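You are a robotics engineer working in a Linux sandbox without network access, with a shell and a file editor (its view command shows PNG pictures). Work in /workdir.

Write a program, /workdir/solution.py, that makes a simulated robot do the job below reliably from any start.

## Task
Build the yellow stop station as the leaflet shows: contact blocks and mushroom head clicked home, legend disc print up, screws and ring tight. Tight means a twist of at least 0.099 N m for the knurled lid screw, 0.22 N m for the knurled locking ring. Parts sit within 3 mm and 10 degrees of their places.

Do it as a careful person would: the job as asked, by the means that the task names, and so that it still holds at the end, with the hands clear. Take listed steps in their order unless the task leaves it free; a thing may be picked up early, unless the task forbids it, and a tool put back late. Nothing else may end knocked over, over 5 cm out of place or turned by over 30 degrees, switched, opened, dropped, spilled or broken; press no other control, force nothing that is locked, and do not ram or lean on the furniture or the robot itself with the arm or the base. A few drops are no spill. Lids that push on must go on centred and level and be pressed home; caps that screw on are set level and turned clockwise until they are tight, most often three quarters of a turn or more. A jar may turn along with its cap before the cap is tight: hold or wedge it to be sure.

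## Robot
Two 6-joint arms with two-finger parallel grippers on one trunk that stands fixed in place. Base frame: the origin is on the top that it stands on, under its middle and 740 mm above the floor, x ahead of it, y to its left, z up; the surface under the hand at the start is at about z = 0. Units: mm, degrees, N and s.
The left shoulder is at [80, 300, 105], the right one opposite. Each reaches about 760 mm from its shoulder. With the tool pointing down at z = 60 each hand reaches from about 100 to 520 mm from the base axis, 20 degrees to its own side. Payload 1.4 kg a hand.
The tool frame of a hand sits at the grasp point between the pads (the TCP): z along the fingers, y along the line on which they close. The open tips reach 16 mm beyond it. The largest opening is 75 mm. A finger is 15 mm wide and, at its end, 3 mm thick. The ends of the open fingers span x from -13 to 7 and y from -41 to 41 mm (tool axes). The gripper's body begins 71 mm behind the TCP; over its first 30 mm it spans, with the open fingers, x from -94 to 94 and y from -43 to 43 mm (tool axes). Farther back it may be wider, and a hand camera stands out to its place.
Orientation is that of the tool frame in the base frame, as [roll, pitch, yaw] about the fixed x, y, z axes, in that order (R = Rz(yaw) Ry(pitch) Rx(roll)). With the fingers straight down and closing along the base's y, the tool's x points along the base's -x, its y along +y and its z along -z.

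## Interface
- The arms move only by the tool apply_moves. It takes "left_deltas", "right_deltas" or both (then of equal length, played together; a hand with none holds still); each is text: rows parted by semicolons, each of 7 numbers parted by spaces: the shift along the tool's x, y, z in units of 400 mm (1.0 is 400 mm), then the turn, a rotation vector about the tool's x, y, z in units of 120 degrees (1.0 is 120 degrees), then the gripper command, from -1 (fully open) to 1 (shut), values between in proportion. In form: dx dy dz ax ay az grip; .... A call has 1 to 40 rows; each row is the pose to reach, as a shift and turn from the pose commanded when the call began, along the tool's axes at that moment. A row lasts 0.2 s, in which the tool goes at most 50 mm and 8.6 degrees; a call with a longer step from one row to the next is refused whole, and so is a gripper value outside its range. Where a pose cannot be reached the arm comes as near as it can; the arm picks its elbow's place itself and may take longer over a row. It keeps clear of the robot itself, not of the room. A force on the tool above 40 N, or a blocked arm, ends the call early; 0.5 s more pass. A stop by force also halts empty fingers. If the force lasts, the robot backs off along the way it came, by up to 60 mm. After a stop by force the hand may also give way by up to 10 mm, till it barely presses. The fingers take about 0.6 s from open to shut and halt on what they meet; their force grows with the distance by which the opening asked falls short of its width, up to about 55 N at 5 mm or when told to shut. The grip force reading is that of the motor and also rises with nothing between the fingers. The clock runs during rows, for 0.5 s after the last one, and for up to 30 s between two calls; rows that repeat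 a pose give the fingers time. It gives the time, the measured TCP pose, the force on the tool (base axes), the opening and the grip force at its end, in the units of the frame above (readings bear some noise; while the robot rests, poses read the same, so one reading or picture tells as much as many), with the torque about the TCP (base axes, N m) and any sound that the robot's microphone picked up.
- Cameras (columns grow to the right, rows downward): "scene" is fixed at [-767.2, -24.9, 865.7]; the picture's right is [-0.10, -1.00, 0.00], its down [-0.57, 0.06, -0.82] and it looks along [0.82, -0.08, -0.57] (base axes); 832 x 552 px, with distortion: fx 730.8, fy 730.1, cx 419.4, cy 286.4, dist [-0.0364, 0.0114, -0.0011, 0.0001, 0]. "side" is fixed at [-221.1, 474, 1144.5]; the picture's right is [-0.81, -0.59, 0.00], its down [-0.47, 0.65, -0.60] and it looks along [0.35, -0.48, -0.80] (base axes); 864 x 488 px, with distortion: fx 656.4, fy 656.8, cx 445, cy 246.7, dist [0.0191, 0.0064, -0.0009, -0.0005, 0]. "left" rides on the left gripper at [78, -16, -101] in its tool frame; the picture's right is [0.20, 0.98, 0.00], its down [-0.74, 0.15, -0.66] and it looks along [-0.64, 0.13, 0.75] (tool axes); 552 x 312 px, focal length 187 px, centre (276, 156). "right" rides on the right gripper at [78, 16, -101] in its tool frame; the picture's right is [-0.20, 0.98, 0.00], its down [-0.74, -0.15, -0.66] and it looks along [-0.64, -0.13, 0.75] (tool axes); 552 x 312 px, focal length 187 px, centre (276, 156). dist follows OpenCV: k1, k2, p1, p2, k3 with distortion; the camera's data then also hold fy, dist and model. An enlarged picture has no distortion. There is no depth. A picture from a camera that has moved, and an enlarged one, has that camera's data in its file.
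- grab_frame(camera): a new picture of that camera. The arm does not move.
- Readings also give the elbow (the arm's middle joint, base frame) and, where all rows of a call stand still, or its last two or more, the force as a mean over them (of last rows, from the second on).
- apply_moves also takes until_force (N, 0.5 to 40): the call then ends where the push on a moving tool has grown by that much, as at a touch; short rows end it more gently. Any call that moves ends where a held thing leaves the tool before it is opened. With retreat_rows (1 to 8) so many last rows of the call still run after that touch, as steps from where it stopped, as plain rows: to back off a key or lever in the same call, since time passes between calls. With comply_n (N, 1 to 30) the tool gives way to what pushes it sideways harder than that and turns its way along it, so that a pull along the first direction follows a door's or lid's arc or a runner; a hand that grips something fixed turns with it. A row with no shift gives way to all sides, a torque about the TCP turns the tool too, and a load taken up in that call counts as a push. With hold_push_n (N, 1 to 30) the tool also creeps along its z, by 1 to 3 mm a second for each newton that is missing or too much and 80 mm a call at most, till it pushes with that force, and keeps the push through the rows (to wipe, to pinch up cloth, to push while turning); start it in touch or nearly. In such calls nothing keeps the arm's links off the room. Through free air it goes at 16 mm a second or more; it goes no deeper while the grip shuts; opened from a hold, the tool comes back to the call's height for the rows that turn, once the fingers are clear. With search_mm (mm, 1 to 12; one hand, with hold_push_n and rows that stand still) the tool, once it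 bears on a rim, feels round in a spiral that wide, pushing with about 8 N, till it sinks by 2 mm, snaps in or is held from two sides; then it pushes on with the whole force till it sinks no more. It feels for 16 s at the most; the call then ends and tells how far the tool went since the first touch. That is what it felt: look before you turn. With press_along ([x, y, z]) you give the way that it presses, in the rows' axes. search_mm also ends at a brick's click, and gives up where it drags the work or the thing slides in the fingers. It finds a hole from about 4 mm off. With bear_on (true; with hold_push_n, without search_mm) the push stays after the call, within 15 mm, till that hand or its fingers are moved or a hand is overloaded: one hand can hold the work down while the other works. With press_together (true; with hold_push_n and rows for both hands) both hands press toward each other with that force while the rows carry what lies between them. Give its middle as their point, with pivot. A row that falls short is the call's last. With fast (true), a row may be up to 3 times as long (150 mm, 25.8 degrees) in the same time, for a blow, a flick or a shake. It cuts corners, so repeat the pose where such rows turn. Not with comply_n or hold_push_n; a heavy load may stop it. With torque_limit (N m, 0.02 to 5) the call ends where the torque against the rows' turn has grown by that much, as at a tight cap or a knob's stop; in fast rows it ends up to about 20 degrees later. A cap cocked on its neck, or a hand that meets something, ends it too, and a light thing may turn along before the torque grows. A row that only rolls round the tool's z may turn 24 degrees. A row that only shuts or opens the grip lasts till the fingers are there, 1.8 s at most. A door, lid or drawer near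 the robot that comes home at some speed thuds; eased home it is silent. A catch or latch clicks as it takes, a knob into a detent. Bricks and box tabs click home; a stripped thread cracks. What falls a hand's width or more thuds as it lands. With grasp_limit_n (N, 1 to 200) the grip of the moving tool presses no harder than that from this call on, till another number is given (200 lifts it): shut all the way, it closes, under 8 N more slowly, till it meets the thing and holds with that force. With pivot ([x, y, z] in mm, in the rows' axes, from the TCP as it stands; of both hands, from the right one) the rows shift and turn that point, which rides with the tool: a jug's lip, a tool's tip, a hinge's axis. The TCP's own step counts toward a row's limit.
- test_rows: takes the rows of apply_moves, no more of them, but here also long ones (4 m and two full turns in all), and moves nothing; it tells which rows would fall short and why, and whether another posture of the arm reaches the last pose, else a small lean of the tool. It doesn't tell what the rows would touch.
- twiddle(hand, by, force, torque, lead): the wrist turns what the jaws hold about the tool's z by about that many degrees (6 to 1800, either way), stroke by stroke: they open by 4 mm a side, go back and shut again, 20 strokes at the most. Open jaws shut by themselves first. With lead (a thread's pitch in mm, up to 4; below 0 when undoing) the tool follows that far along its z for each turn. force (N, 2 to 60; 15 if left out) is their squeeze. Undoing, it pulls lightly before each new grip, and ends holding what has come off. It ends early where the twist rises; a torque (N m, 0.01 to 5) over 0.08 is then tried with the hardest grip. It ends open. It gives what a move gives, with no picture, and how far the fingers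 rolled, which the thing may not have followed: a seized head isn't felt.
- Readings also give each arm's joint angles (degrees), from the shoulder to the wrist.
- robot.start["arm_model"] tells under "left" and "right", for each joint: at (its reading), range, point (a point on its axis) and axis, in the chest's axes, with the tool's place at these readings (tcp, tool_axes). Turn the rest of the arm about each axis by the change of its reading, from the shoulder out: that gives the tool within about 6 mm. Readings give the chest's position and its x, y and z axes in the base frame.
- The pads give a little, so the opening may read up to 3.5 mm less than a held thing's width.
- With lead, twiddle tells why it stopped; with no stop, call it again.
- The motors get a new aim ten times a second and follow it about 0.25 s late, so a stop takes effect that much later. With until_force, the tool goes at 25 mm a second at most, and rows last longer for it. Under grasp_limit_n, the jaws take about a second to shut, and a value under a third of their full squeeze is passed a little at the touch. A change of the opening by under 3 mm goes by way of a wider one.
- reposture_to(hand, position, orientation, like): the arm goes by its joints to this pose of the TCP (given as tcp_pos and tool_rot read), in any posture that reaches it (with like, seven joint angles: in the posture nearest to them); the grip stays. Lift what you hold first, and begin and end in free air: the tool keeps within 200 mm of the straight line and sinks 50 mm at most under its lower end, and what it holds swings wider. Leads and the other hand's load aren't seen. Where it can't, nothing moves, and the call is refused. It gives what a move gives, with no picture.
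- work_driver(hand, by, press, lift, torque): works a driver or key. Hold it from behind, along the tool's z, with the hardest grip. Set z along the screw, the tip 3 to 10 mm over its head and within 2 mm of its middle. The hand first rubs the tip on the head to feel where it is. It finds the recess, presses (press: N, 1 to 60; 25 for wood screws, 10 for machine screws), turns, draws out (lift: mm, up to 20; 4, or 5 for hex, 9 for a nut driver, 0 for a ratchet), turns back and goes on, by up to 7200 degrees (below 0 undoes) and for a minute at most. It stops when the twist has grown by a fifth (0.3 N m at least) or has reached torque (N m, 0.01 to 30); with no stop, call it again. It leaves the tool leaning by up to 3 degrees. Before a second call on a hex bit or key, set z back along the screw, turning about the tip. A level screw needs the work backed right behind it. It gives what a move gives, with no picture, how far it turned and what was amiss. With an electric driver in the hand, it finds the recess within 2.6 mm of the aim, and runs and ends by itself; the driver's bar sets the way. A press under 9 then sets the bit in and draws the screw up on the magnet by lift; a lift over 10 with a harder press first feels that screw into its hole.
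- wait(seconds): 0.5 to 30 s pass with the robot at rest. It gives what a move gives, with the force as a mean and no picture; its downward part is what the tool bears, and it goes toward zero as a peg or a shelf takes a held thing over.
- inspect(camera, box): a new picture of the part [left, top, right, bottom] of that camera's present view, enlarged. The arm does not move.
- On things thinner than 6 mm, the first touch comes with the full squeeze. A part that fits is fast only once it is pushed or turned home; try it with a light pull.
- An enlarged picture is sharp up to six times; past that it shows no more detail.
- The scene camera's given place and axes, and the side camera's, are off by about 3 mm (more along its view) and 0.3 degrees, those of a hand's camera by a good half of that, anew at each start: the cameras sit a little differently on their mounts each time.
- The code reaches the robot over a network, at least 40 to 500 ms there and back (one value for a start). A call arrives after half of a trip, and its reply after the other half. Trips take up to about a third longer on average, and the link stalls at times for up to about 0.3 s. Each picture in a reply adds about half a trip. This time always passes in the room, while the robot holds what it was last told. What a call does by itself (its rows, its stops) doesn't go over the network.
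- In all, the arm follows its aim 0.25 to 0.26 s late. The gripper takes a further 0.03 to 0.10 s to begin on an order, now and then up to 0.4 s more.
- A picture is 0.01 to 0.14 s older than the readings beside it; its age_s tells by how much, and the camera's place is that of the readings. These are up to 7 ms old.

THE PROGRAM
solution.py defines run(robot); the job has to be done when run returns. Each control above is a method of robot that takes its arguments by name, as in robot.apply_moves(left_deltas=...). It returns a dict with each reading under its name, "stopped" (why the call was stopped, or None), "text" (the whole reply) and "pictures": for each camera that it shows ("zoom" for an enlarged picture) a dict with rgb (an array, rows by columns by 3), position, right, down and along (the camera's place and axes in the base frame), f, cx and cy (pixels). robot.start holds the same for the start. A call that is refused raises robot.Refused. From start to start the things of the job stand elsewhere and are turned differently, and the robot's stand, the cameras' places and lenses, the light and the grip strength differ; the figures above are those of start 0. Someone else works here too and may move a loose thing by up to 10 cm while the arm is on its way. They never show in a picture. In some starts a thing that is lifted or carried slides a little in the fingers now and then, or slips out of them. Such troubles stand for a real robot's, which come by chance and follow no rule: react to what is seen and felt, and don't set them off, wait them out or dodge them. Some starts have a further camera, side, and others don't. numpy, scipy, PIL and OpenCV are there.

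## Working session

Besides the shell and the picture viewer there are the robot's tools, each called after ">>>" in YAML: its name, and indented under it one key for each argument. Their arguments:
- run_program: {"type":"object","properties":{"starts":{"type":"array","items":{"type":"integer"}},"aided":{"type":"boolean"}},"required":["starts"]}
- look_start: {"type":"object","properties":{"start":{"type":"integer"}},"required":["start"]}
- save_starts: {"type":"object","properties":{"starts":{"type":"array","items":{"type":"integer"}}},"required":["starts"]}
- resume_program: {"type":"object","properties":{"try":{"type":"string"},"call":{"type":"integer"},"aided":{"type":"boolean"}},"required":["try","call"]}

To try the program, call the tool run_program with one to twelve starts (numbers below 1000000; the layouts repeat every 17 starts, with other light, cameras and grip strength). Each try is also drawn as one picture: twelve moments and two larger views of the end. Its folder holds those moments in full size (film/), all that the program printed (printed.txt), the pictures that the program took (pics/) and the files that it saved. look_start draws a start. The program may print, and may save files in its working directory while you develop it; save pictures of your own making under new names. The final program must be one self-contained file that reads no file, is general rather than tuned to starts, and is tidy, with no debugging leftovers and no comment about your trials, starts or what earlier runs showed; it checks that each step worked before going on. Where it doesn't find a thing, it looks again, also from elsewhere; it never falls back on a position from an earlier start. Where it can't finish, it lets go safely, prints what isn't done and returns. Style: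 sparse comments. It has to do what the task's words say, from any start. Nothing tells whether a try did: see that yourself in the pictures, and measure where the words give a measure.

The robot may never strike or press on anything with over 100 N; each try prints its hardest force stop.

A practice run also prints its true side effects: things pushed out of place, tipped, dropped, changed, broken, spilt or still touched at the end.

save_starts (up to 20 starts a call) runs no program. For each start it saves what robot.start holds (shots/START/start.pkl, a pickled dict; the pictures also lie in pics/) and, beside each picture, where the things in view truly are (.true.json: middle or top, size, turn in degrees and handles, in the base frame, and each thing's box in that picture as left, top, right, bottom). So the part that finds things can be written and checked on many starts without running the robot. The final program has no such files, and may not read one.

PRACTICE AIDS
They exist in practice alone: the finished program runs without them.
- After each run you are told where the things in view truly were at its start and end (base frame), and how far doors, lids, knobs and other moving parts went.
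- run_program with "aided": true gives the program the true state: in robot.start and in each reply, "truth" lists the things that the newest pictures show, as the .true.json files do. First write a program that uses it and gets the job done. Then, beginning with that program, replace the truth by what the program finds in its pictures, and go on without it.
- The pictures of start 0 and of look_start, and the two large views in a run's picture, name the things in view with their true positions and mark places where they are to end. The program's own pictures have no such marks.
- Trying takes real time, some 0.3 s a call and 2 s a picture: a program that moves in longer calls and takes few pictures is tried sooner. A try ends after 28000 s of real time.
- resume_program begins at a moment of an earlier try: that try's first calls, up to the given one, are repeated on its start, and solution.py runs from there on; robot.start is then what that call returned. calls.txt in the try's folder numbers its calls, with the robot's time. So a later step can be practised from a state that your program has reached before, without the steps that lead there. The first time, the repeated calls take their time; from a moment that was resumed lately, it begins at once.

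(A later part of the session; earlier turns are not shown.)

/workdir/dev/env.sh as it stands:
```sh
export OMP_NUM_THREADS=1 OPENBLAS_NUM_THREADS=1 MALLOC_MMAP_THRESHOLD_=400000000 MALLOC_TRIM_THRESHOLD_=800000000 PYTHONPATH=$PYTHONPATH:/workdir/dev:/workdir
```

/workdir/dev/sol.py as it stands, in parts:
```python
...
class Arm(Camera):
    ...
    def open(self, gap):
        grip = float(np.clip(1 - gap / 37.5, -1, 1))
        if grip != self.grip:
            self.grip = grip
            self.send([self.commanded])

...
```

>>> run_program:
  starts: [5010,5011,5012,5013]

```text
start 5010: the program ran to its end; ended at 972 s after 663 calls; force stops 0; side effects: none; picture: runs/060_start5010/film.png
truly, at the start (base frame, mm): stop station base middle [288.0, -193.0, 24.0], turned -47.0 degrees; cable grommet middle [217.0, -44.0, 10.0], turned -117.0 degrees; cable grommet middle [115.0, 60.0, 10.0], turned -80.0 degrees; stop station lid middle [279.0, -409.0, 30.0], turned 149.0 degrees; legend disc middle [507.0, -387.0, 31.0], turned -70.0 degrees; contact block middle [290.0, -45.0, 22.0], turned 75.0 degrees; contact block middle [303.0, -3.0, 22.0], turned 27.0 degrees; contact block middle [89.0, -73.0, 22.0], turned -69.0 degrees; knurled lid screw middle [204.0, -295.0, 8.0], turned 125.0 degrees; knurled lid screw middle [339.0, -539.0, 8.0], turned 152.0 degrees; knurled locking ring middle [401.0, -126.0, 5.0], turned 128.0 degrees; mushroom head middle [175.0, -73.0, 11.0], turned 60.0 degrees; screw holder middle [492.0, -345.0, 18.0], turned -70.0 degrees; stop station leaflet middle [490.0, 0.0, 133.0], turned -45.0 degrees
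truly, at the end (base frame, mm): stop station base middle [287.0, -194.0, 24.0], turned -47.0 degrees; cable grommet middle [311.0, -220.0, 32.0], turned 133.0 degrees; cable grommet middle [263.0, -169.0, 32.0], turned -47.0 degrees; stop station lid middle [287.0, -194.0, 73.0], turned 133.0 degrees; legend disc middle [287.0, -194.0, 78.0], turned -28.0 degrees; contact block middle [276.0, -182.0, 35.0], turned -47.0 degrees; contact block middle [287.0, -194.0, 35.0], turned -47.0 degrees; contact block middle [299.0, -207.0, 35.0], turned 133.0 degrees; knurled lid screw middle [326.0, -197.0, 67.0], turned 78.0 degrees; knurled lid screw middle [248.0, -192.0, 67.0], turned 54.0 degrees; knurled locking ring middle [287.0, -194.0, 84.0], turned 117.0 degrees; mushroom head middle [287.0, -194.0, 104.0], turned -4.0 degrees; screw holder middle [492.0, -345.0, 18.0], turned -70.0 degrees; stop station leaflet middle [490.0, 0.0, 133.0], turned -45.0 degrees

start 5011: the program ran to its end; ended at 986 s after 605 calls; force stops 0; side effects: none; picture: runs/060_start5011/film.png
truly, at the start (base frame, mm): stop station base middle [361.0, -163.0, 24.0], turned -136.0 degrees; cable grommet middle [321.0, -269.0, 10.0], turned 150.0 degrees; cable grommet middle [214.0, -40.0, 10.0], turned 160.0 degrees; stop station lid middle [224.0, -397.0, 30.0], turned -14.0 degrees; legend disc middle [602.0, -250.0, 31.0], turned -23.0 degrees; contact block middle [212.0, -157.0, 22.0], turned 71.0 degrees; contact block middle [281.0, -236.0, 22.0], turned -122.0 degrees; contact block middle [408.0, -262.0, 22.0], turned -121.0 degrees; knurled lid screw middle [690.0, -281.0, 8.0], turned -57.0 degrees; knurled lid screw middle [290.0, -316.0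, 8.0], turned -96.0 degrees; knurled locking ring middle [509.0, -452.0, 5.0], turned -37.0 degrees; mushroom head middle [294.0, 15.0, 11.0], turned 88.0 degrees; screw holder middle [561.0, -233.0, 18.0], turned -23.0 degrees; stop station leaflet middle [533.0, 42.0, 133.0], turned -46.0 degrees
truly, at the end (base frame, mm): stop station base middle [361.0, -163.0, 24.0], turned -137.0 degrees; cable grommet middle [386.0, -138.0, 32.0], turned -137.0 degrees; cable grommet middle [335.0, -187.0, 32.0], turned -136.0 degrees; stop station lid middle [361.0, -162.0, 73.0], turned 43.0 degrees; legend disc middle [361.0, -162.0, 78.0], turned 28.0 degrees; contact block middle [373.0, -151.0, 35.0], turned 44.0 degrees; contact block middle [361.0, -163.0, 35.0], turned -136.0 degrees; contact block middle [348.0, -174.0, 35.0], turned -136.0 degrees; knurled lid screw middle [362.0, -124.0, 67.0], turned 100.0 degrees; knurled lid screw middle [359.0, -201.0, 67.0], turned 85.0 degrees; knurled locking ring middle [361.0, -162.0, 84.0], turned -20.0 degrees; mushroom head middle [361.0, -162.0, 104.0], turned 42.0 degrees; stop station leaflet middle [533.0, 42.0, 133.0], turned -46.0 degrees; screw holder middle [561.0, -233.0, 18.0], turned -23.0 degrees
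the lid is not where it should be; trying again

start 5012: the program ran to its end; ended at 1103 s after 633 calls; force stops 0; side effects: none; picture: runs/060_start5012/film.png
truly, at the start (base frame, mm): stop station base middle [259.0, -305.0, 24.0], turned -130.0 degrees; cable grommet middle [270.0, -12.0, 10.0], turned -55.0 degrees; cable grommet middle [345.0, -13.0, 10.0], turned 134.0 degrees; stop station lid middle [381.0, -372.0, 30.0], turned -132.0 degrees; legend disc middle [524.0, -259.0, 31.0], turned -32.0 degrees; contact block middle [368.0, -108.0, 22.0], turned -14.0 degrees; contact block middle [370.0, -268.0, 22.0], turned 35.0 degrees; contact block middle [229.0, -155.0, 22.0], turned 169.0 degrees; knurled lid screw middle [604.0, -446.0, 8.0], turned -56.0 degrees; knurled lid screw middle [318.0, -183.0, 8.0], turned -49.0 degrees; knurled locking ring middle [488.0, -480.0, 5.0], turned -169.0 degrees; mushroom head middle [68.0, 92.0, 11.0], turned 28.0 degrees; screw holder middle [486.0, -235.0, 18.0], turned -32.0 degrees; stop station leaflet middle [603.0, -10.0, 133.0], turned -45.0 degrees
truly, at the end (base frame, mm): stop station base middle [258.0, -306.0, 24.0], turned -129.0 degrees; cable grommet middle [281.0, -278.0, 32.0], turned -130.0 degrees; cable grommet middle [236.0, -333.0, 32.0], turned -129.0 degrees; stop station lid middle [259.0, -306.0, 73.0], turned -129.0 degrees; legend disc middle [258.0, -306.0, 78.0], turned -1.0 degrees; contact block middle [269.0, -292.0, 35.0], turned 51.0 degrees; contact block middle [258.0, -306.0, 35.0], turned 51.0 degrees; contact block middle [248.0, -319.0, 35.0], turned -129.0 degrees; knurled lid screw middle [262.0, -344.0, 67.0], turned 75.0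 degrees; knurled lid screw middle [255.0, -267.0, 67.0], turned 75.0 degrees; knurled locking ring middle [259.0, -306.0, 84.0], turned -143.0 degrees; mushroom head middle [259.0, -306.0, 104.0], turned -70.0 degrees; screw holder middle [486.0, -235.0, 18.0], turned -32.0 degrees

start 5013: the program ran to its end; ended at 962 s after 622 calls; force stops 0; side effects: none; picture: runs/060_start5013/film.png
truly, at the start (base frame, mm): stop station base middle [378.0, -187.0, 24.0], turned -45.0 degrees; cable grommet middle [547.0, -156.0, 10.0], turned 147.0 degrees; cable grommet middle [410.0, -46.0, 10.0], turned 10.0 degrees; stop station lid middle [417.0, -453.0, 30.0], turned -19.0 degrees; legend disc middle [577.0, -294.0, 31.0], turned -40.0 degrees; contact block middle [236.0, -14.0, 22.0], turned 112.0 degrees; contact block middle [501.0, -129.0, 22.0], turned -10.0 degrees; contact block middle [439.0, -90.0, 22.0], turned 98.0 degrees; knurled lid screw middle [314.0, -106.0, 8.0], turned 143.0 degrees; knurled lid screw middle [733.0, -292.0, 8.0], turned 148.0 degrees; knurled locking ring middle [536.0, -363.0, 5.0], turned 159.0 degrees; mushroom head middle [344.0, -14.0, 11.0], turned -171.0 degrees; screw holder middle [542.0, -265.0, 18.0], turned -40.0 degrees; stop station leaflet middle [610.0, -31.0, 133.0], turned -48.0 degrees
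truly, at the end (base frame, mm): stop station base middle [378.0, -188.0, 24.0], turned -45.0 degrees; cable grommet middle [353.0, -162.0, 32.0], turned 135.0 degrees; cable grommet middle [404.0, -213.0, 32.0], turned -45.0 degrees; stop station lid middle [378.0, -188.0, 73.0], turned -45.0 degrees; legend disc middle [378.0, -188.0, 78.0], turned -9.0 degrees; contact block middle [390.0, -200.0, 35.0], turned -45.0 degrees; contact block middle [378.0, -188.0, 35.0], turned -45.0 degrees; contact block middle [366.0, -176.0, 35.0], turned -45.0 degrees; knurled lid screw middle [417.0, -188.0, 67.0], turned 93.0 degrees; knurled lid screw middle [339.0, -187.0, 67.0], turned 135.0 degrees; knurled locking ring middle [378.0, -188.0, 84.0], turned 165.0 degrees; mushroom head middle [378.0, -188.0, 104.0], turned 159.0 degrees; screw holder middle [542.0, -265.0, 18.0], turned -40.0 degrees
```

```bash
cd /workdir && cp solution.py old/final_060.py && ls -la --time-style=full-iso runs/060_start5010 runs/060_start5013 | head -30
```

```text
runs/060_start5010:
total 1376
drwxr-xr-x   4 agent agent    4096 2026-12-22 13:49:35.834120816 +0000 .
drwxr-xr-x 169 agent agent    4096 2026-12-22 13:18:03.466040999 +0000 ..
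-rw-r--r--   1 agent agent   14555 1970-01-01 00:00:00.000000000 +0000 calls.txt
drwxr-xr-x   2 agent agent    4096 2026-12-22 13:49:35.762120813 +0000 film
-rw-r--r--   1 agent agent 1246105 1970-01-01 00:00:00.000000000 +0000 film.png
drwxr-xr-x   2 agent agent   20480 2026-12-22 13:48:54.628457652 +0000 pics
-rw-r--r--   1 agent agent       0 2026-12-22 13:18:02.606040963 +0000 printed.txt
-rw-r--r--   1 agent agent  110437 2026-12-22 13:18:02.024732947 +0000 solution.py

runs/060_start5013:
total 1400
drwxr-xr-x   4 agent agent    4096 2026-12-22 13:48:02.490116879 +0000 .
drwxr-xr-x 169 agent agent    4096 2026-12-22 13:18:03.466040999 +0000 ..
-rw-r--r--   1 agent agent   13793 1970-01-01 00:00:00.000000000 +0000 calls.txt
drwxr-xr-x   2 agent agent    4096 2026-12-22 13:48:02.438116877 +0000 film
-rw-r--r--   1 agent agent 1267701 1970-01-01 00:00:00.000000000 +0000 film.png
drwxr-xr-x   2 agent agent   20480 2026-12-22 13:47:27.392079395 +0000 pics
-rw-r--r--   1 agent agent       0 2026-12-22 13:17:57.958731039 +0000 printed.txt
-rw-r--r--   1 agent agent  110437 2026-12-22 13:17:57.392466194 +0000 solution.py
```

View /workdir/runs/060_start5011/film.png

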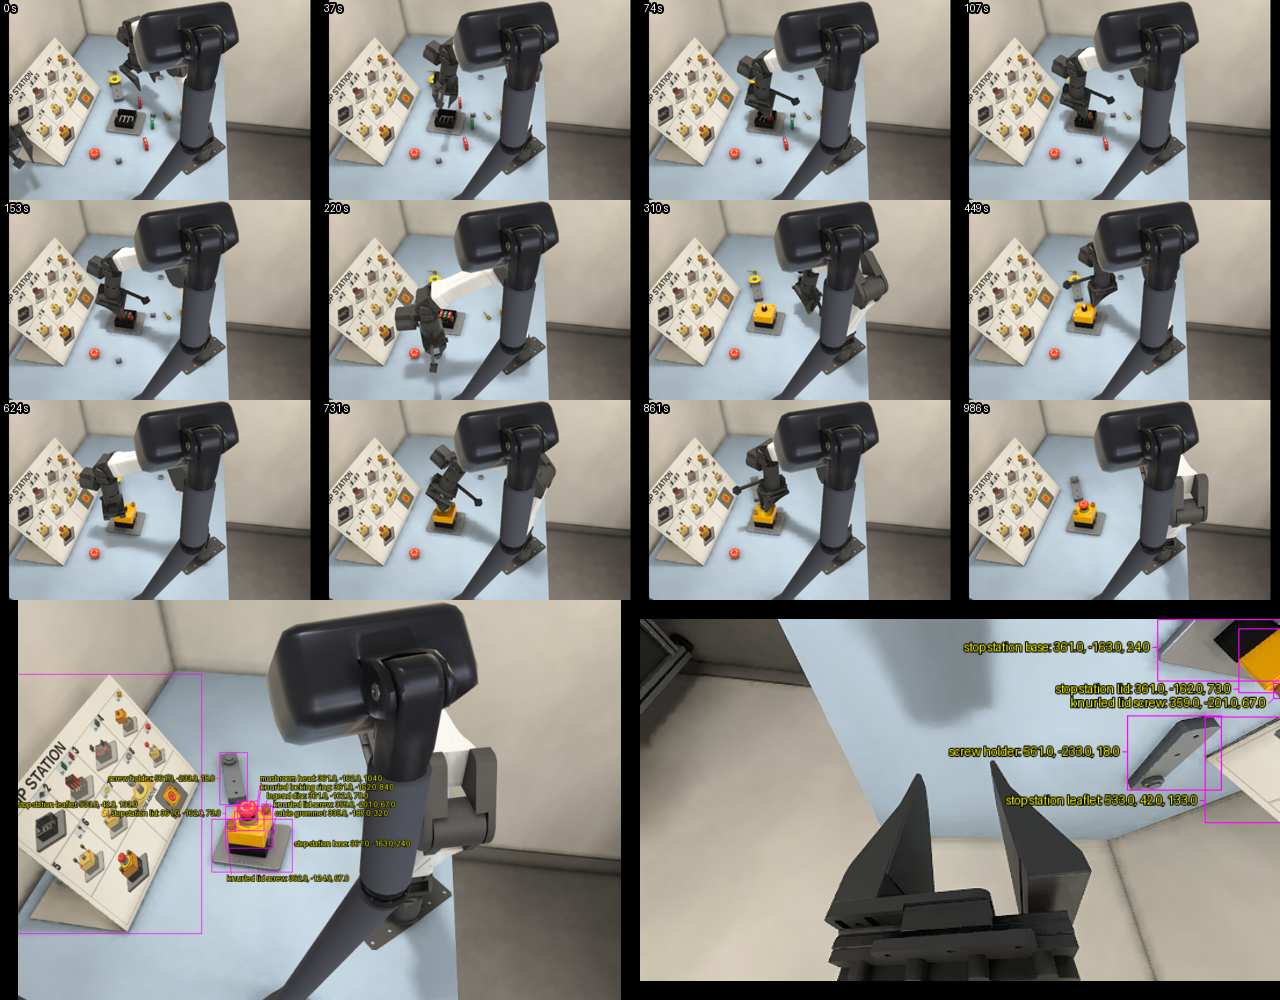

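>>> run_program:
  starts: [5014,5015,5016,5017,5018,5019,5020,5021,5022,5023,5024,5025]

```text
start 5014: the program ran to its end; ended at 1048 s after 674 calls; force stops 0; side effects: none; picture: runs/061_start5014/film.png
truly, at the start (base frame, mm): stop station base middle [371.0, -143.0, 24.0], turned -108.0 degrees; cable grommet middle [386.0, 10.0, 10.0], turned -61.0 degrees; cable grommet middle [468.0, -243.0, 10.0], turned 117.0 degrees; stop station lid middle [382.0, -406.0, 30.0], turned 145.0 degrees; legend disc middle [617.0, -273.0, 31.0], turned -40.0 degrees; contact block middle [288.0, -45.0, 22.0], turned -22.0 degrees; contact block middle [187.0, 5.0, 22.0], turned 68.0 degrees; contact block middle [155.0, -33.0, 22.0], turned -142.0 degrees; knurled lid screw middle [453.0, -319.0, 8.0], turned -56.0 degrees; knurled lid screw middle [222.0, -83.0, 8.0], turned -40.0 degrees; knurled locking ring middle [628.0, -394.0, 5.0], turned 150.0 degrees; mushroom head middle [148.0, -137.0, 11.0], turned -119.0 degrees; screw holder middle [582.0, -244.0, 18.0], turned -40.0 degrees; stop station leaflet middle [549.0, 32.0, 133.0], turned -46.0 degrees
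truly, at the end (base frame, mm): stop station base middle [371.0, -143.0, 24.0], turned -108.0 degrees; cable grommet middle [361.0, -176.0, 32.0], turned -108.0 degrees; cable grommet middle [382.0, -109.0, 32.0], turned -108.0 degrees; stop station lid middle [371.0, -143.0, 73.0], turned -108.0 degrees; legend disc middle [371.0, -143.0, 78.0], turned 34.0 degrees; contact block middle [366.0, -159.0, 35.0], turned 72.0 degrees; contact block middle [371.0, -143.0, 35.0], turned 72.0 degrees; contact block middle [377.0, -127.0, 35.0], turned -108.0 degrees; knurled lid screw middle [354.0, -108.0, 67.0], turned 63.0 degrees; knurled lid screw middle [388.0, -178.0, 67.0], turned 79.0 degrees; knurled locking ring middle [371.0, -143.0, 84.0], turned 170.0 degrees; mushroom head middle [371.0, -143.0, 104.0], turned -106.0 degrees; screw holder middle [582.0, -244.0, 18.0], turned -40.0 degrees; stop station leaflet middle [549.0, 32.0, 133.0], turned -46.0 degrees
the screw is not where it should be; trying again

start 5015: the program ran to its end; ended at 1049 s after 648 calls; force stops 0; side effects: none; picture: runs/061_start5015/film.png
truly, at the start (base frame, mm): stop station base middle [303.0, -132.0, 24.0], turned -140.0 degrees; cable grommet middle [180.0, -248.0, 10.0], turned 58.0 degrees; cable grommet middle [343.0, 2.0, 10.0], turned 125.0 degrees; stop station lid middle [305.0, -316.0, 30.0], turned -141.0 degrees; legend disc middle [547.0, -170.0, 31.0], turned -50.0 degrees; contact block middle [188.0, 37.0, 22.0], turned -18.0 degrees; contact block middle [244.0, -24.0, 22.0], turned -46.0 degrees; contact block middle [137.0, -93.0, 22.0], turned 30.0 degrees; knurled lid screw middle [114.0, -204.0, 8.0], turned 25.0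 degrees; knurled lid screw middle [487.0, -312.0, 8.0], turned 166.0 degrees; knurled locking ring middle [393.0, -243.0, 5.0], turned 101.0 degrees; mushroom head middle [104.0, 41.0, 11.0], turned -49.0 degrees; screw holder middle [519.0, -135.0, 18.0], turned -50.0 degrees; stop station leaflet middle [525.0, 63.0, 133.0], turned -45.0 degrees
truly, at the end (base frame, mm): stop station base middle [303.0, -131.0, 24.0], turned -140.0 degrees; cable grommet middle [276.0, -154.0, 32.0], turned -140.0 degrees; cable grommet middle [330.0, -109.0, 32.0], turned 40.0 degrees; stop station lid middle [303.0, -131.0, 73.0], turned -140.0 degrees; legend disc middle [303.0, -131.0, 78.0], turned -25.0 degrees; contact block middle [316.0, -120.0, 35.0], turned 39.0 degrees; contact block middle [303.0, -131.0, 35.0], turned -140.0 degrees; contact block middle [290.0, -142.0, 35.0], turned 40.0 degrees; knurled lid screw middle [299.0, -170.0, 67.0], turned 76.0 degrees; knurled lid screw middle [308.0, -93.0, 67.0], turned 113.0 degrees; knurled locking ring middle [303.0, -131.0, 84.0], turned 118.0 degrees; mushroom head middle [303.0, -131.0, 104.0], turned -99.0 degrees; stop station leaflet middle [525.0, 63.0, 133.0], turned -45.0 degrees; screw holder middle [519.0, -135.0, 18.0], turned -50.0 degrees
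the lid slipped out of the fingers; trying again

start 5016: the program ran to its end; ended at 1154 s after 619 calls; force stops 0; side effects: none; picture: runs/061_start5016/film.png
truly, at the start (base frame, mm): stop station base middle [392.0, -185.0, 24.0], turned -45.0 degrees; cable grommet middle [581.0, -196.0, 10.0], turned 150.0 degrees; cable grommet middle [208.0, -38.0, 10.0], turned 84.0 degrees; stop station lid middle [525.0, -410.0, 30.0], turned -124.0 degrees; legend disc middle [599.0, -309.0, 31.0], turned -46.0 degrees; contact block middle [513.0, -127.0, 22.0], turned -154.0 degrees; contact block middle [324.0, -86.0, 22.0], turned -11.0 degrees; contact block middle [281.0, -386.0, 22.0], turned -140.0 degrees; knurled lid screw middle [604.0, -508.0, 8.0], turned 141.0 degrees; knurled lid screw middle [442.0, -325.0, 8.0], turned -145.0 degrees; knurled locking ring middle [234.0, -251.0, 5.0], turned -129.0 degrees; mushroom head middle [138.0, -163.0, 11.0], turned 139.0 degrees; screw holder middle [568.0, -277.0, 18.0], turned -46.0 degrees; stop station leaflet middle [546.0, 38.0, 133.0], turned -45.0 degrees
truly, at the end (base frame, mm): stop station base middle [391.0, -185.0, 24.0], turned -45.0 degrees; cable grommet middle [416.0, -210.0, 32.0], turned 135.0 degrees; cable grommet middle [366.0, -160.0, 32.0], turned -45.0 degrees; stop station lid middle [392.0, -185.0, 73.0], turned -45.0 degrees; legend disc middle [391.0, -185.0, 78.0], turned -30.0 degrees; contact block middle [379.0, -173.0, 35.0], turned 136.0 degrees; contact block middle [391.0, -185.0, 35.0], turned -45.0 degrees; contact block middle [403.0, -197.0, 35.0], turned 135.0 degrees; knurled lid screw middle [352.0, -185.0, 67.0], turned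 112.0 degrees; knurled lid screw middle [430.0, -186.0, 67.0], turned 89.0 degrees; knurled locking ring middle [392.0, -185.0, 84.0], turned -124.0 degrees; mushroom head middle [392.0, -185.0, 104.0], turned 141.0 degrees; screw holder middle [568.0, -277.0, 18.0], turned -46.0 degrees; stop station leaflet middle [546.0, 38.0, 133.0], turned -45.0 degrees

start 5017: the program ran to its end; ended at 1183 s after 603 calls; force stops 0; side effects: none; picture: runs/061_start5017/film.png
truly, at the start (base frame, mm): stop station base middle [330.0, -224.0, 24.0], turned -124.0 degrees; cable grommet middle [426.0, -382.0, 10.0], turned -119.0 degrees; cable grommet middle [281.0, -94.0, 10.0], turned -173.0 degrees; stop station lid middle [202.0, -393.0, 30.0], turned -73.0 degrees; legend disc middle [576.0, -313.0, 31.0], turned -31.0 degrees; contact block middle [217.0, -32.0, 22.0], turned -173.0 degrees; contact block middle [113.0, -76.0, 22.0], turned -55.0 degrees; contact block middle [183.0, -122.0, 22.0], turned -115.0 degrees; knurled lid screw middle [240.0, -154.0, 8.0], turned 156.0 degrees; knurled lid screw middle [453.0, -477.0, 8.0], turned 23.0 degrees; knurled locking ring middle [617.0, -460.0, 5.0], turned -3.0 degrees; mushroom head middle [157.0, -244.0, 11.0], turned -30.0 degrees; stop station leaflet middle [471.0, 21.0, 133.0], turned -41.0 degrees
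truly, at the end (base frame, mm): stop station base middle [329.0, -224.0, 24.0], turned -124.0 degrees; cable grommet middle [310.0, -254.0, 32.0], turned -124.0 degrees; cable grommet middle [349.0, -195.0, 32.0], turned -124.0 degrees; stop station lid middle [329.0, -224.0, 73.0], turned 56.0 degrees; legend disc middle [330.0, -224.0, 78.0], turned 10.0 degrees; contact block middle [339.0, -210.0, 35.0], turned -124.0 degrees; contact block middle [329.0, -224.0, 35.0], turned -124.0 degrees; contact block middle [320.0, -238.0, 35.0], turned -124.0 degrees; knurled lid screw middle [336.0, -263.0, 67.0], turned 83.0 degrees; knurled lid screw middle [322.0, -186.0, 67.0], turned 77.0 degrees; knurled locking ring middle [329.0, -224.0, 84.0], turned -3.0 degrees; mushroom head middle [329.0, -224.0, 104.0], turned 10.0 degrees; stop station leaflet middle [471.0, 21.0, 133.0], turned -41.0 degrees; screw holder middle [538.0, -290.0, 18.0], turned -31.0 degrees

start 5018: the program ran to its end; ended at 1134 s after 607 calls; force stops 0; side effects: none; picture: runs/061_start5018/film.png
truly, at the start (base frame, mm): stop station base middle [380.0, -214.0, 24.0], turned 47.0 degrees; cable grommet middle [440.0, -133.0, 10.0], turned -3.0 degrees; cable grommet middle [239.0, -36.0, 10.0], turned 127.0 degrees; stop station lid middle [459.0, -444.0, 30.0], turned 30.0 degrees; legend disc middle [576.0, -224.0, 31.0], turned -57.0 degrees; contact block middle [323.0, 17.0, 22.0], turned -90.0 degrees; contact block middle [230.0, -163.0, 22.0], turned 19.0 degrees; contact block middle [291.0, -38.0, 22.0], turned 157.0 degrees; knurled lid screw middle [443.0, -54.0, 8.0], turned 10.0 degrees; knurled lid screw middle [303.0, -128.0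, 8.0], turned -99.0 degrees; knurled locking ring middle [608.0, -407.0, 5.0], turned 108.0 degrees; mushroom head middle [70.0, -77.0, 11.0], turned -7.0 degrees; screw holder middle [551.0, -186.0, 18.0], turned -57.0 degrees; stop station leaflet middle [563.0, 18.0, 133.0], turned -46.0 degrees
truly, at the end (base frame, mm): stop station base middle [379.0, -214.0, 24.0], turned 46.0 degrees; cable grommet middle [404.0, -188.0, 32.0], turned 46.0 degrees; cable grommet middle [355.0, -240.0, 32.0], turned 46.0 degrees; stop station lid middle [379.0, -214.0, 73.0], turned 46.0 degrees; legend disc middle [379.0, -214.0, 78.0], turned -14.0 degrees; contact block middle [391.0, -202.0, 35.0], turned -133.0 degrees; contact block middle [379.0, -214.0, 35.0], turned 46.0 degrees; contact block middle [368.0, -226.0, 35.0], turned -133.0 degrees; knurled lid screw middle [380.0, -253.0, 67.0], turned 57.0 degrees; knurled lid screw middle [379.0, -175.0, 67.0], turned 76.0 degrees; knurled locking ring middle [379.0, -214.0, 84.0], turned 115.0 degrees; mushroom head middle [379.0, -214.0, 104.0], turned -34.0 degrees; screw holder middle [551.0, -186.0, 18.0], turned -57.0 degrees; stop station leaflet middle [563.0, 18.0, 133.0], turned -46.0 degrees

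start 5019: the program ran to its end; ended at 902 s after 579 calls; force stops 0; side effects: none; picture: runs/061_start5019/film.png
truly, at the start (base frame, mm): stop station base middle [367.0, -121.0, 24.0], turned -129.0 degrees; cable grommet middle [190.0, 2.0, 10.0], turned 159.0 degrees; cable grommet middle [182.0, -50.0, 10.0], turned 105.0 degrees; stop station lid middle [224.0, -216.0, 30.0], turned 15.0 degrees; legend disc middle [590.0, -229.0, 31.0], turned -26.0 degrees; contact block middle [87.0, 70.0, 22.0], turned -44.0 degrees; contact block middle [264.0, -42.0, 22.0], turned 40.0 degrees; contact block middle [384.0, -244.0, 22.0], turned -48.0 degrees; knurled lid screw middle [319.0, -476.0, 8.0], turned 154.0 degrees; knurled lid screw middle [408.0, -357.0, 8.0], turned -87.0 degrees; mushroom head middle [266.0, 26.0, 11.0], turned -131.0 degrees; screw holder middle [549.0, -209.0, 18.0], turned -26.0 degrees; stop station leaflet middle [520.0, 67.0, 133.0], turned -44.0 degrees
truly, at the end (base frame, mm): stop station base middle [367.0, -121.0, 24.0], turned -129.0 degrees; cable grommet middle [345.0, -149.0, 32.0], turned -129.0 degrees; cable grommet middle [389.0, -94.0, 32.0], turned 51.0 degrees; stop station lid middle [367.0, -122.0, 73.0], turned 50.0 degrees; legend disc middle [367.0, -121.0, 78.0], turned 15.0 degrees; contact block middle [378.0, -108.0, 35.0], turned -129.0 degrees; contact block middle [367.0, -121.0, 35.0], turned 50.0 degrees; contact block middle [356.0, -135.0, 35.0], turned 51.0 degrees; knurled lid screw middle [364.0, -83.0, 67.0], turned 104.0 degrees; knurled lid screw middle [370.0, -160.0, 67.0], turned 74.0 degrees; knurled locking ring middle [367.0, -122.0, 84.0], turned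 139.0 degrees; mushroom head middle [367.0, -122.0, 104.0], turned -170.0 degrees; stop station leaflet middle [520.0, 67.0, 133.0], turned -44.0 degrees; screw holder middle [549.0, -209.0, 18.0], turned -26.0 degrees

start 5020: the program ran to its end; ended at 1094 s after 631 calls; force stops 0; side effects: none; picture: runs/061_start5020/film.png
truly, at the start (base frame, mm): stop station base middle [369.0, -103.0, 24.0], turned 18.0 degrees; cable grommet middle [267.0, -332.0, 10.0], turned -17.0 degrees; cable grommet middle [50.0, -81.0, 10.0], turned 106.0 degrees; stop station lid middle [342.0, -461.0, 30.0], turned -66.0 degrees; legend disc middle [600.0, -345.0, 31.0], turned -70.0 degrees; contact block middle [249.0, -194.0, 22.0], turned -146.0 degrees; contact block middle [211.0, -81.0, 22.0], turned 135.0 degrees; contact block middle [372.0, -286.0, 22.0], turned -13.0 degrees; knurled lid screw middle [461.0, -515.0, 8.0], turned -41.0 degrees; knurled lid screw middle [460.0, -216.0, 8.0], turned 156.0 degrees; knurled locking ring middle [574.0, -495.0, 5.0], turned 13.0 degrees; mushroom head middle [223.0, 45.0, 11.0], turned -158.0 degrees; stop station leaflet middle [570.0, 11.0, 133.0], turned -42.0 degrees
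truly, at the end (base frame, mm): stop station base middle [369.0, -103.0, 24.0], turned 18.0 degrees; cable grommet middle [336.0, -114.0, 32.0], turned 18.0 degrees; cable grommet middle [403.0, -93.0, 32.0], turned 18.0 degrees; stop station lid middle [369.0, -103.0, 73.0], turned 18.0 degrees; legend disc middle [369.0, -103.0, 78.0], turned -10.0 degrees; contact block middle [353.0, -109.0, 35.0], turned -162.0 degrees; contact block middle [369.0, -103.0, 35.0], turned 18.0 degrees; contact block middle [385.0, -98.0, 35.0], turned 18.0 degrees; knurled lid screw middle [351.0, -138.0, 67.0], turned 88.0 degrees; knurled lid screw middle [387.0, -69.0, 67.0], turned 82.0 degrees; knurled locking ring middle [369.0, -103.0, 84.0], turned 49.0 degrees; mushroom head middle [369.0, -103.0, 104.0], turned 175.0 degrees; screw holder middle [586.0, -302.0, 18.0], turned -69.0 degrees; stop station leaflet middle [570.0, 11.0, 133.0], turned -42.0 degrees

start 5021: the program ran to its end; ended at 1115 s after 710 calls; force stops 0; side effects: none; picture: runs/061_start5021/film.png
truly, at the start (base frame, mm): stop station base middle [282.0, -148.0, 24.0], turned -47.0 degrees; cable grommet middle [426.0, -131.0, 10.0], turned -138.0 degrees; cable grommet middle [73.0, 40.0, 10.0], turned -117.0 degrees; stop station lid middle [370.0, -382.0, 30.0], turned 141.0 degrees; legend disc middle [489.0, -288.0, 31.0], turned -54.0 degrees; contact block middle [140.0, -12.0, 22.0], turned 168.0 degrees; contact block middle [126.0, -217.0, 22.0], turned -128.0 degrees; contact block middle [168.0, -300.0, 22.0], turned -10.0 degrees; knurled lid screw middle [565.0, -245.0, 8.0], turned -116.0 degrees; knurled lid screw middle [655.0, -213.0,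 8.0], turned 44.0 degrees; knurled locking ring middle [288.0, -296.0, 5.0], turned -63.0 degrees; mushroom head middle [104.0, -117.0, 11.0], turned -147.0 degrees; screw holder middle [462.0, -252.0, 18.0], turned -54.0 degrees; stop station leaflet middle [493.0, 14.0, 133.0], turned -46.0 degrees
truly, at the end (base frame, mm): stop station base middle [282.0, -149.0, 24.0], turned -47.0 degrees; cable grommet middle [258.0, -123.0, 32.0], turned -47.0 degrees; stop station lid middle [281.0, -149.0, 73.0], turned 133.0 degrees; legend disc middle [281.0, -149.0, 78.0], turned -11.0 degrees; contact block middle [293.0, -161.0, 35.0], turned -47.0 degrees; contact block middle [282.0, -149.0, 35.0], turned 133.0 degrees; contact block middle [270.0, -136.0, 35.0], turned 133.0 degrees; knurled lid screw middle [321.0, -151.0, 67.0], turned 75.0 degrees; knurled lid screw middle [243.0, -147.0, 67.0], turned 78.0 degrees; knurled locking ring middle [281.0, -149.0, 84.0], turned -45.0 degrees; mushroom head middle [281.0, -149.0, 104.0], turned -163.0 degrees; screw holder middle [462.0, -252.0, 18.0], turned -54.0 degrees; stop station leaflet middle [493.0, 14.0, 133.0], turned -46.0 degrees

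start 5022: the program ran to its end; ended at 1089 s after 621 calls; force stops 0; side effects: none; picture: runs/061_start5022/film.png
truly, at the start (base frame, mm): stop station base middle [329.0, -306.0, 24.0], turned 177.0 degrees; cable grommet middle [365.0, -156.0, 10.0], turned -105.0 degrees; cable grommet middle [433.0, -88.0, 10.0], turned 9.0 degrees; stop station lid middle [403.0, -493.0, 30.0], turned -110.0 degrees; legend disc middle [606.0, -383.0, 31.0], turned -24.0 degrees; contact block middle [495.0, -258.0, 22.0], turned -38.0 degrees; contact block middle [294.0, -139.0, 22.0], turned -64.0 degrees; contact block middle [140.0, -3.0, 22.0], turned 143.0 degrees; knurled lid screw middle [561.0, -231.0, 8.0], turned 151.0 degrees; knurled lid screw middle [510.0, -154.0, 8.0], turned 109.0 degrees; knurled locking ring middle [535.0, -467.0, 5.0], turned -167.0 degrees; mushroom head middle [285.0, -59.0, 11.0], turned -49.0 degrees; screw holder middle [565.0, -365.0, 18.0], turned -24.0 degrees; stop station leaflet middle [582.0, -1.0, 133.0], turned -45.0 degrees
truly, at the end (base frame, mm): stop station base middle [329.0, -307.0, 24.0], turned 177.0 degrees; cable grommet middle [364.0, -309.0, 32.0], turned 177.0 degrees; cable grommet middle [294.0, -305.0, 32.0], turned -3.0 degrees; stop station lid middle [329.0, -307.0, 73.0], turned -3.0 degrees; legend disc middle [329.0, -307.0, 78.0], turned 3.0 degrees; contact block middle [312.0, -306.0, 35.0], turned -3.0 degrees; contact block middle [329.0, -307.0, 35.0], turned 177.0 degrees; contact block middle [346.0, -308.0, 35.0], turned -3.0 degrees; knurled lid screw middle [358.0, -281.0, 67.0], turned 71.0 degrees; knurled lid screw middle [299.0, -332.0, 67.0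], turned 71.0 degrees; knurled locking ring middle [329.0, -307.0, 84.0], turned -149.0 degrees; mushroom head middle [329.0, -307.0, 104.0], turned -84.0 degrees; screw holder middle [565.0, -365.0, 18.0], turned -24.0 degrees; stop station leaflet middle [582.0, -1.0, 133.0], turned -45.0 degrees

start 5023: the program ran to its end; ended at 1258 s after 631 calls; force stops 0; side effects: none; picture: runs/061_start5023/film.png
truly, at the start (base frame, mm): stop station base middle [282.0, 74.0, 24.0], turned -121.0 degrees; cable grommet middle [378.0, 215.0, 10.0], turned 171.0 degrees; cable grommet middle [398.0, 95.0, 10.0], turned 49.0 degrees; stop station lid middle [443.0, -248.0, 30.0], turned -46.0 degrees; legend disc middle [432.0, -126.0, 31.0], turned -93.0 degrees; contact block middle [186.0, 219.0, 22.0], turned -171.0 degrees; contact block middle [470.0, 376.0, 22.0], turned -21.0 degrees; contact block middle [312.0, 265.0, 22.0], turned -54.0 degrees; knurled lid screw middle [165.0, -100.0, 8.0], turned 100.0 degrees; knurled lid screw middle [340.0, -133.0, 8.0], turned 110.0 degrees; knurled locking ring middle [326.0, -227.0, 5.0], turned -39.0 degrees; mushroom head middle [427.0, 251.0, 11.0], turned -13.0 degrees; screw holder middle [434.0, -81.0, 18.0], turned -93.0 degrees; stop station leaflet middle [584.0, 120.0, 133.0], turned -87.0 degrees
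truly, at the end (base frame, mm): stop station base middle [281.0, 74.0, 24.0], turned -120.0 degrees; cable grommet middle [299.0, 105.0, 32.0], turned -120.0 degrees; cable grommet middle [264.0, 44.0, 32.0], turned -120.0 degrees; stop station lid middle [282.0, 74.0, 73.0], turned 60.0 degrees; legend disc middle [282.0, 75.0, 78.0], turned -27.0 degrees; contact block middle [281.0, 74.0, 35.0], turned -120.0 degrees; contact block middle [273.0, 59.0, 35.0], turned -121.0 degrees; knurled lid screw middle [272.0, 112.0, 67.0], turned 20.0 degrees; knurled lid screw middle [291.0, 36.0, 67.0], turned 25.0 degrees; knurled locking ring middle [282.0, 74.0, 84.0], turned -20.0 degrees; mushroom head middle [282.0, 74.0, 104.0], turned -58.0 degrees; screw holder middle [434.0, -81.0, 18.0], turned -93.0 degrees

start 5024: the program ran to its end; ended at 1079 s after 704 calls; force stops 0; side effects: none; picture: runs/061_start5024/film.png
truly, at the start (base frame, mm): stop station base middle [305.0, 83.0, 24.0], turned 73.0 degrees; cable grommet middle [451.0, 148.0, 10.0], turned 71.0 degrees; cable grommet middle [204.0, 317.0, 10.0], turned -145.0 degrees; stop station lid middle [321.0, -208.0, 30.0], turned -87.0 degrees; legend disc middle [453.0, -119.0, 31.0], turned -85.0 degrees; contact block middle [204.0, 253.0, 22.0], turned 163.0 degrees; contact block middle [288.0, 380.0, 22.0], turned 149.0 degrees; contact block middle [186.0, -1.0, 22.0], turned -28.0 degrees; knurled lid screw middle [440.0, 106.0, 8.0], turned -76.0 degrees; knurled lid screw middle [155.0, -189.0, 8.0], turned -28.0 degrees; knurled locking ring middle [343.0, -96.0, 5.0], turned 64.0 degrees; mushroom head middle [176.0, 378.0, 11.0], turned 47.0 degrees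; screw holder middle [448.0, -74.0, 18.0], turned -85.0 degrees; stop station leaflet middle [610.0, 84.0, 133.0], turned -89.0 degrees
truly, at the end (base frame, mm): stop station base middle [305.0, 83.0, 24.0], turned 73.0 degrees; cable grommet middle [294.0, 49.0, 32.0], turned 73.0 degrees; cable grommet middle [315.0, 117.0, 32.0], turned -107.0 degrees; stop station lid middle [305.0, 83.0, 73.0], turned -108.0 degrees; legend disc middle [305.0, 83.0, 78.0], turned -42.0 degrees; contact block middle [300.0, 67.0, 35.0], turned 73.0 degrees; contact block middle [305.0, 83.0, 35.0], turned 73.0 degrees; contact block middle [310.0, 99.0, 35.0], turned -108.0 degrees; knurled lid screw middle [287.0, 118.0, 67.0], turned 22.0 degrees; knurled lid screw middle [322.0, 49.0, 67.0], turned 133.0 degrees; knurled locking ring middle [305.0, 83.0, 84.0], turned 96.0 degrees; mushroom head middle [305.0, 83.0, 104.0], turned -46.0 degrees; screw holder middle [448.0, -74.0, 18.0], turned -85.0 degrees
the screw doesn't go in; trying again

start 5025: the program ran to its end; ended at 958 s after 586 calls; force stops 0; side effects: none; picture: runs/061_start5025/film.png
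truly, at the start (base frame, mm): stop station base middle [400.0, -129.0, 24.0], turned 72.0 degrees; cable grommet middle [239.0, -86.0, 10.0], turned 14.0 degrees; cable grommet middle [305.0, -24.0, 10.0], turned -150.0 degrees; stop station lid middle [382.0, -464.0, 30.0], turned -145.0 degrees; legend disc middle [601.0, -388.0, 31.0], turned -60.0 degrees; contact block middle [210.0, -11.0, 22.0], turned -47.0 degrees; contact block middle [79.0, -131.0, 22.0], turned 149.0 degrees; contact block middle [323.0, -232.0, 22.0], turned 159.0 degrees; knurled lid screw middle [451.0, -273.0, 8.0], turned -18.0 degrees; knurled lid screw middle [580.0, -193.0, 8.0], turned 66.0 degrees; knurled locking ring middle [356.0, -341.0, 5.0], turned 23.0 degrees; mushroom head middle [273.0, -284.0, 11.0], turned 80.0 degrees; screw holder middle [578.0, -349.0, 18.0], turned -60.0 degrees; stop station leaflet middle [606.0, -17.0, 133.0], turned -45.0 degrees
truly, at the end (base frame, mm): stop station base middle [399.0, -129.0, 24.0], turned 72.0 degrees; cable grommet middle [388.0, -163.0, 32.0], turned 72.0 degrees; cable grommet middle [410.0, -95.0, 32.0], turned -108.0 degrees; stop station lid middle [399.0, -129.0, 73.0], turned -108.0 degrees; legend disc middle [399.0, -129.0, 78.0], turned -56.0 degrees; contact block middle [405.0, -113.0, 35.0], turned -108.0 degrees; contact block middle [399.0, -129.0, 35.0], turned 72.0 degrees; contact block middle [394.0, -145.0, 35.0], turned -108.0 degrees; knurled lid screw middle [382.0, -94.0, 67.0], turned 82.0 degrees; knurled lid screw middle [416.0, -164.0, 67.0], turned 88.0 degrees; knurled locking ring middle [399.0, -129.0, 84.0], turned 54.0 degrees; mushroom head middle [399.0, -129.0, 104.0], turned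 122.0 degrees; screw holder middle [578.0, -349.0, 18.0], turned -60.0 degrees
```

```bash
cd /workdir && . dev/env.sh
for r in 5021 5023 5015; do ls runs/061_start$r/pics/*.png | wc -l; done; ls runs/061_start5021/pics | sed -n '1,12p'; sed -n '1,8p' runs/061_start5021/calls.txt; ls runs/061_start5021/film; cat mont.py
```

```text
270
228
235
000_left.json
000_left.png
000_right.json
000_right.png
000_scene.json
000_scene.png
000_side.json
000_side.png
001_zoom.json
001_zoom.png
002_zoom.json
002_zoom.png
1 0.1 s inspect
2 0.3 s inspect
3 0.6 s inspect
4 0.8 s inspect
5 1.1 s inspect
6 1.4 s inspect
7 1.6 s inspect
8 1.9 s inspect
00_0s.png
01_34s.png
02_74s.png
03_117s.png
04_176s.png
05_255s.png
06_397s.png
07_545s.png
08_716s.png
09_839s.png
10_987s.png
11_1115s.png
import sys
from PIL import Image
def mont(files,out,cols=2,scale=1.0):
    ims=[Image.open(f).convert('RGB') for f in files]
    ims=[i.resize((int(i.width*scale),int(i.height*scale)),Image.LANCZOS) for i in ims]
    w=max(i.width for i in ims);h=max(i.height for i in ims)
    W=Image.new('RGB',(w*cols,h*((len(ims)+cols-1)//cols)))
    for k,im in enumerate(ims): W.paste(im,(w*(k%cols),h*(k//cols)))
    W.save(out)
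if __name__=='__main__':
    mont(sys.argv[4:],sys.argv[1],int(sys.argv[2]),float(sys.argv[3]))
```

```bash
cd /workdir && . dev/env.sh && cat > dev/sheet.py <<'E'
import sys,glob,os,json
from PIL import Image,ImageDraw
d=sorted(glob.glob('/workdir/runs/*start'+sys.argv[1]))[-1]; t0,t1,n=float(sys.argv[2]),float(sys.argv[3]),int(sys.argv[4]); cols=int(sys.argv[5]) if len(sys.argv)>5 else 4
T={int(l.split()[0]):float(l.split()[1]) for l in open(d+'/calls.txt')}
F=[(f,int(os.path.basename(f)[:3])) for f in sorted(glob.glob(d+'/pics/*zoom.png'))]
F=[(f,k) for f,k in F if t0<=T.get(k,0)<=t1 and (len(sys.argv)>6 or Image.open(f).width==552)]
F=[F[round(i*(len(F)-1)/max(n-1,1))] for i in range(n)] if len(F)>n else F
w=1656//cols;h=w*312//552
W=Image.new('RGB',(w*cols,h*((len(F)+cols-1)//cols)))
for i,(f,k) in enumerate(F):
    im=Image.open(f).convert('RGB').resize((w,h),Image.LANCZOS);ImageDraw.Draw(im).text((3,3),'%d t=%.0f'%(k,T[k]),fill=(255,0,0));W.paste(im,(w*(i%cols),h*(i//cols)))
W.save(os.environ.get('OUT','/tmp/m.png'))
E
OUT=/tmp/a.png python3 dev/sheet.py 5021 230 400 8; OUT=/tmp/b.png python3 dev/sheet.py 5023 230 420 8; python3 mont.py /tmp/m.png 1 1 /tmp/a.png /tmp/b.png
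```

```text
(no output)
```

View /tmp/m.png

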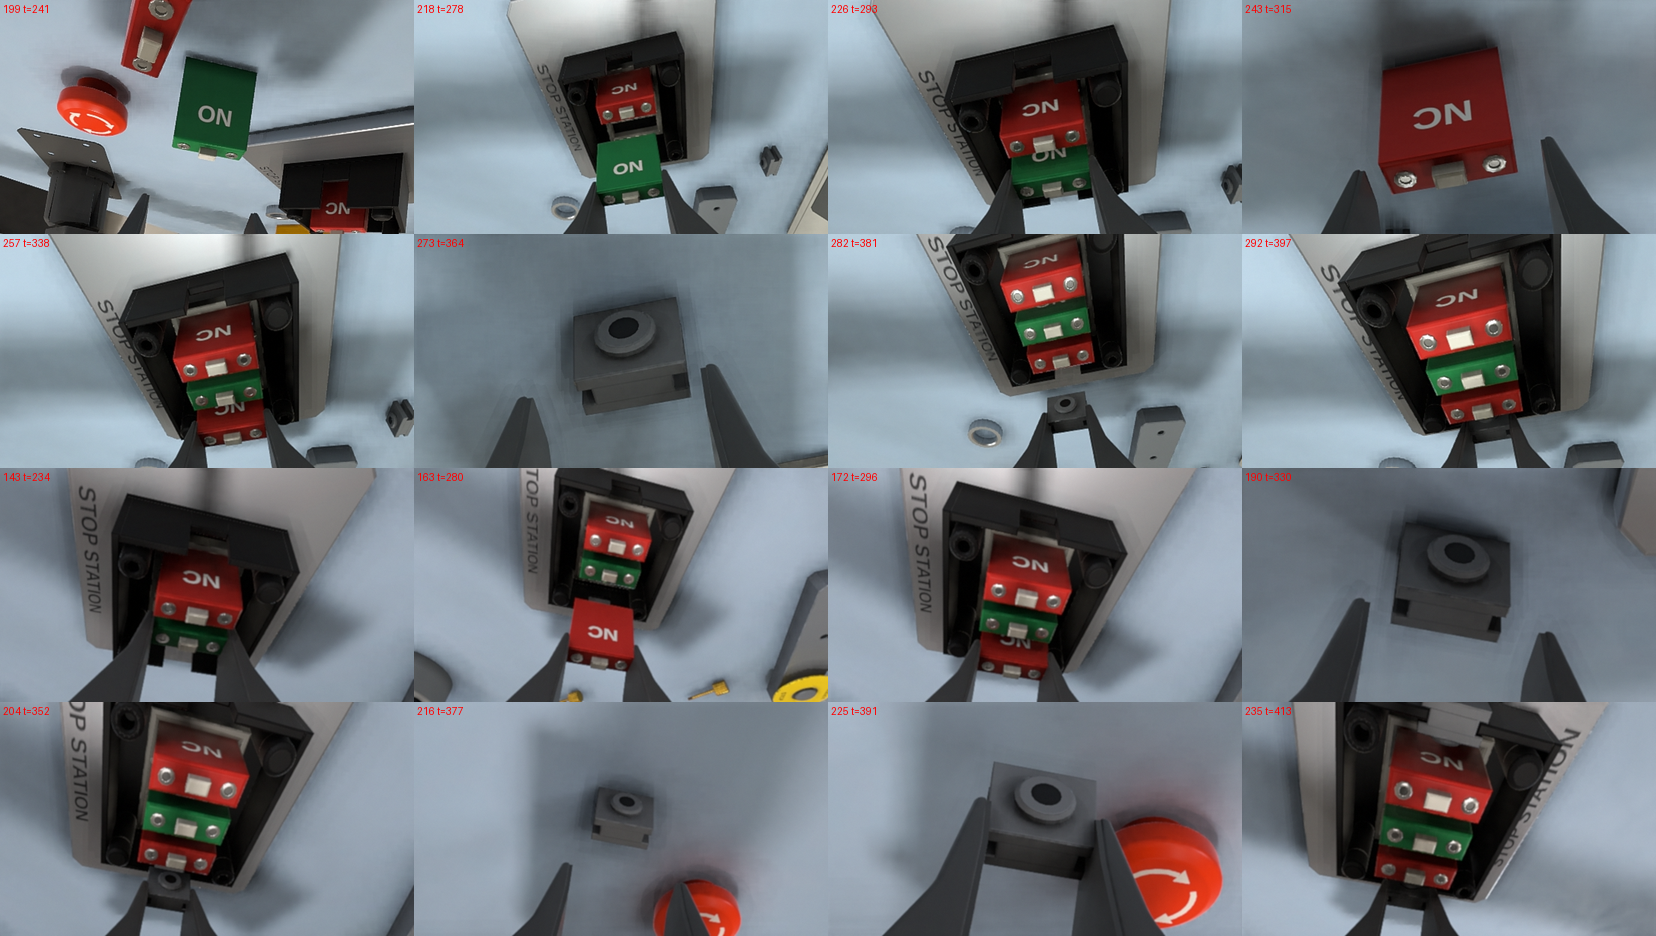

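```bash
cd /workdir && . dev/env.sh && OUT=/tmp/a.png python3 dev/sheet.py 5021 398 520 8; OUT=/tmp/b.png python3 dev/sheet.py 5015 300 440 12 4 all; python3 - <<'E'
from PIL import Image
a,b=Image.open('/tmp/a.png'),Image.open('/tmp/b.png');W=Image.new('RGB',(a.width,a.height+b.height));W.paste(a,(0,0));W.paste(b,(0,a.height));W.save('/tmp/m.png')
E
```

```text
(no output)
```

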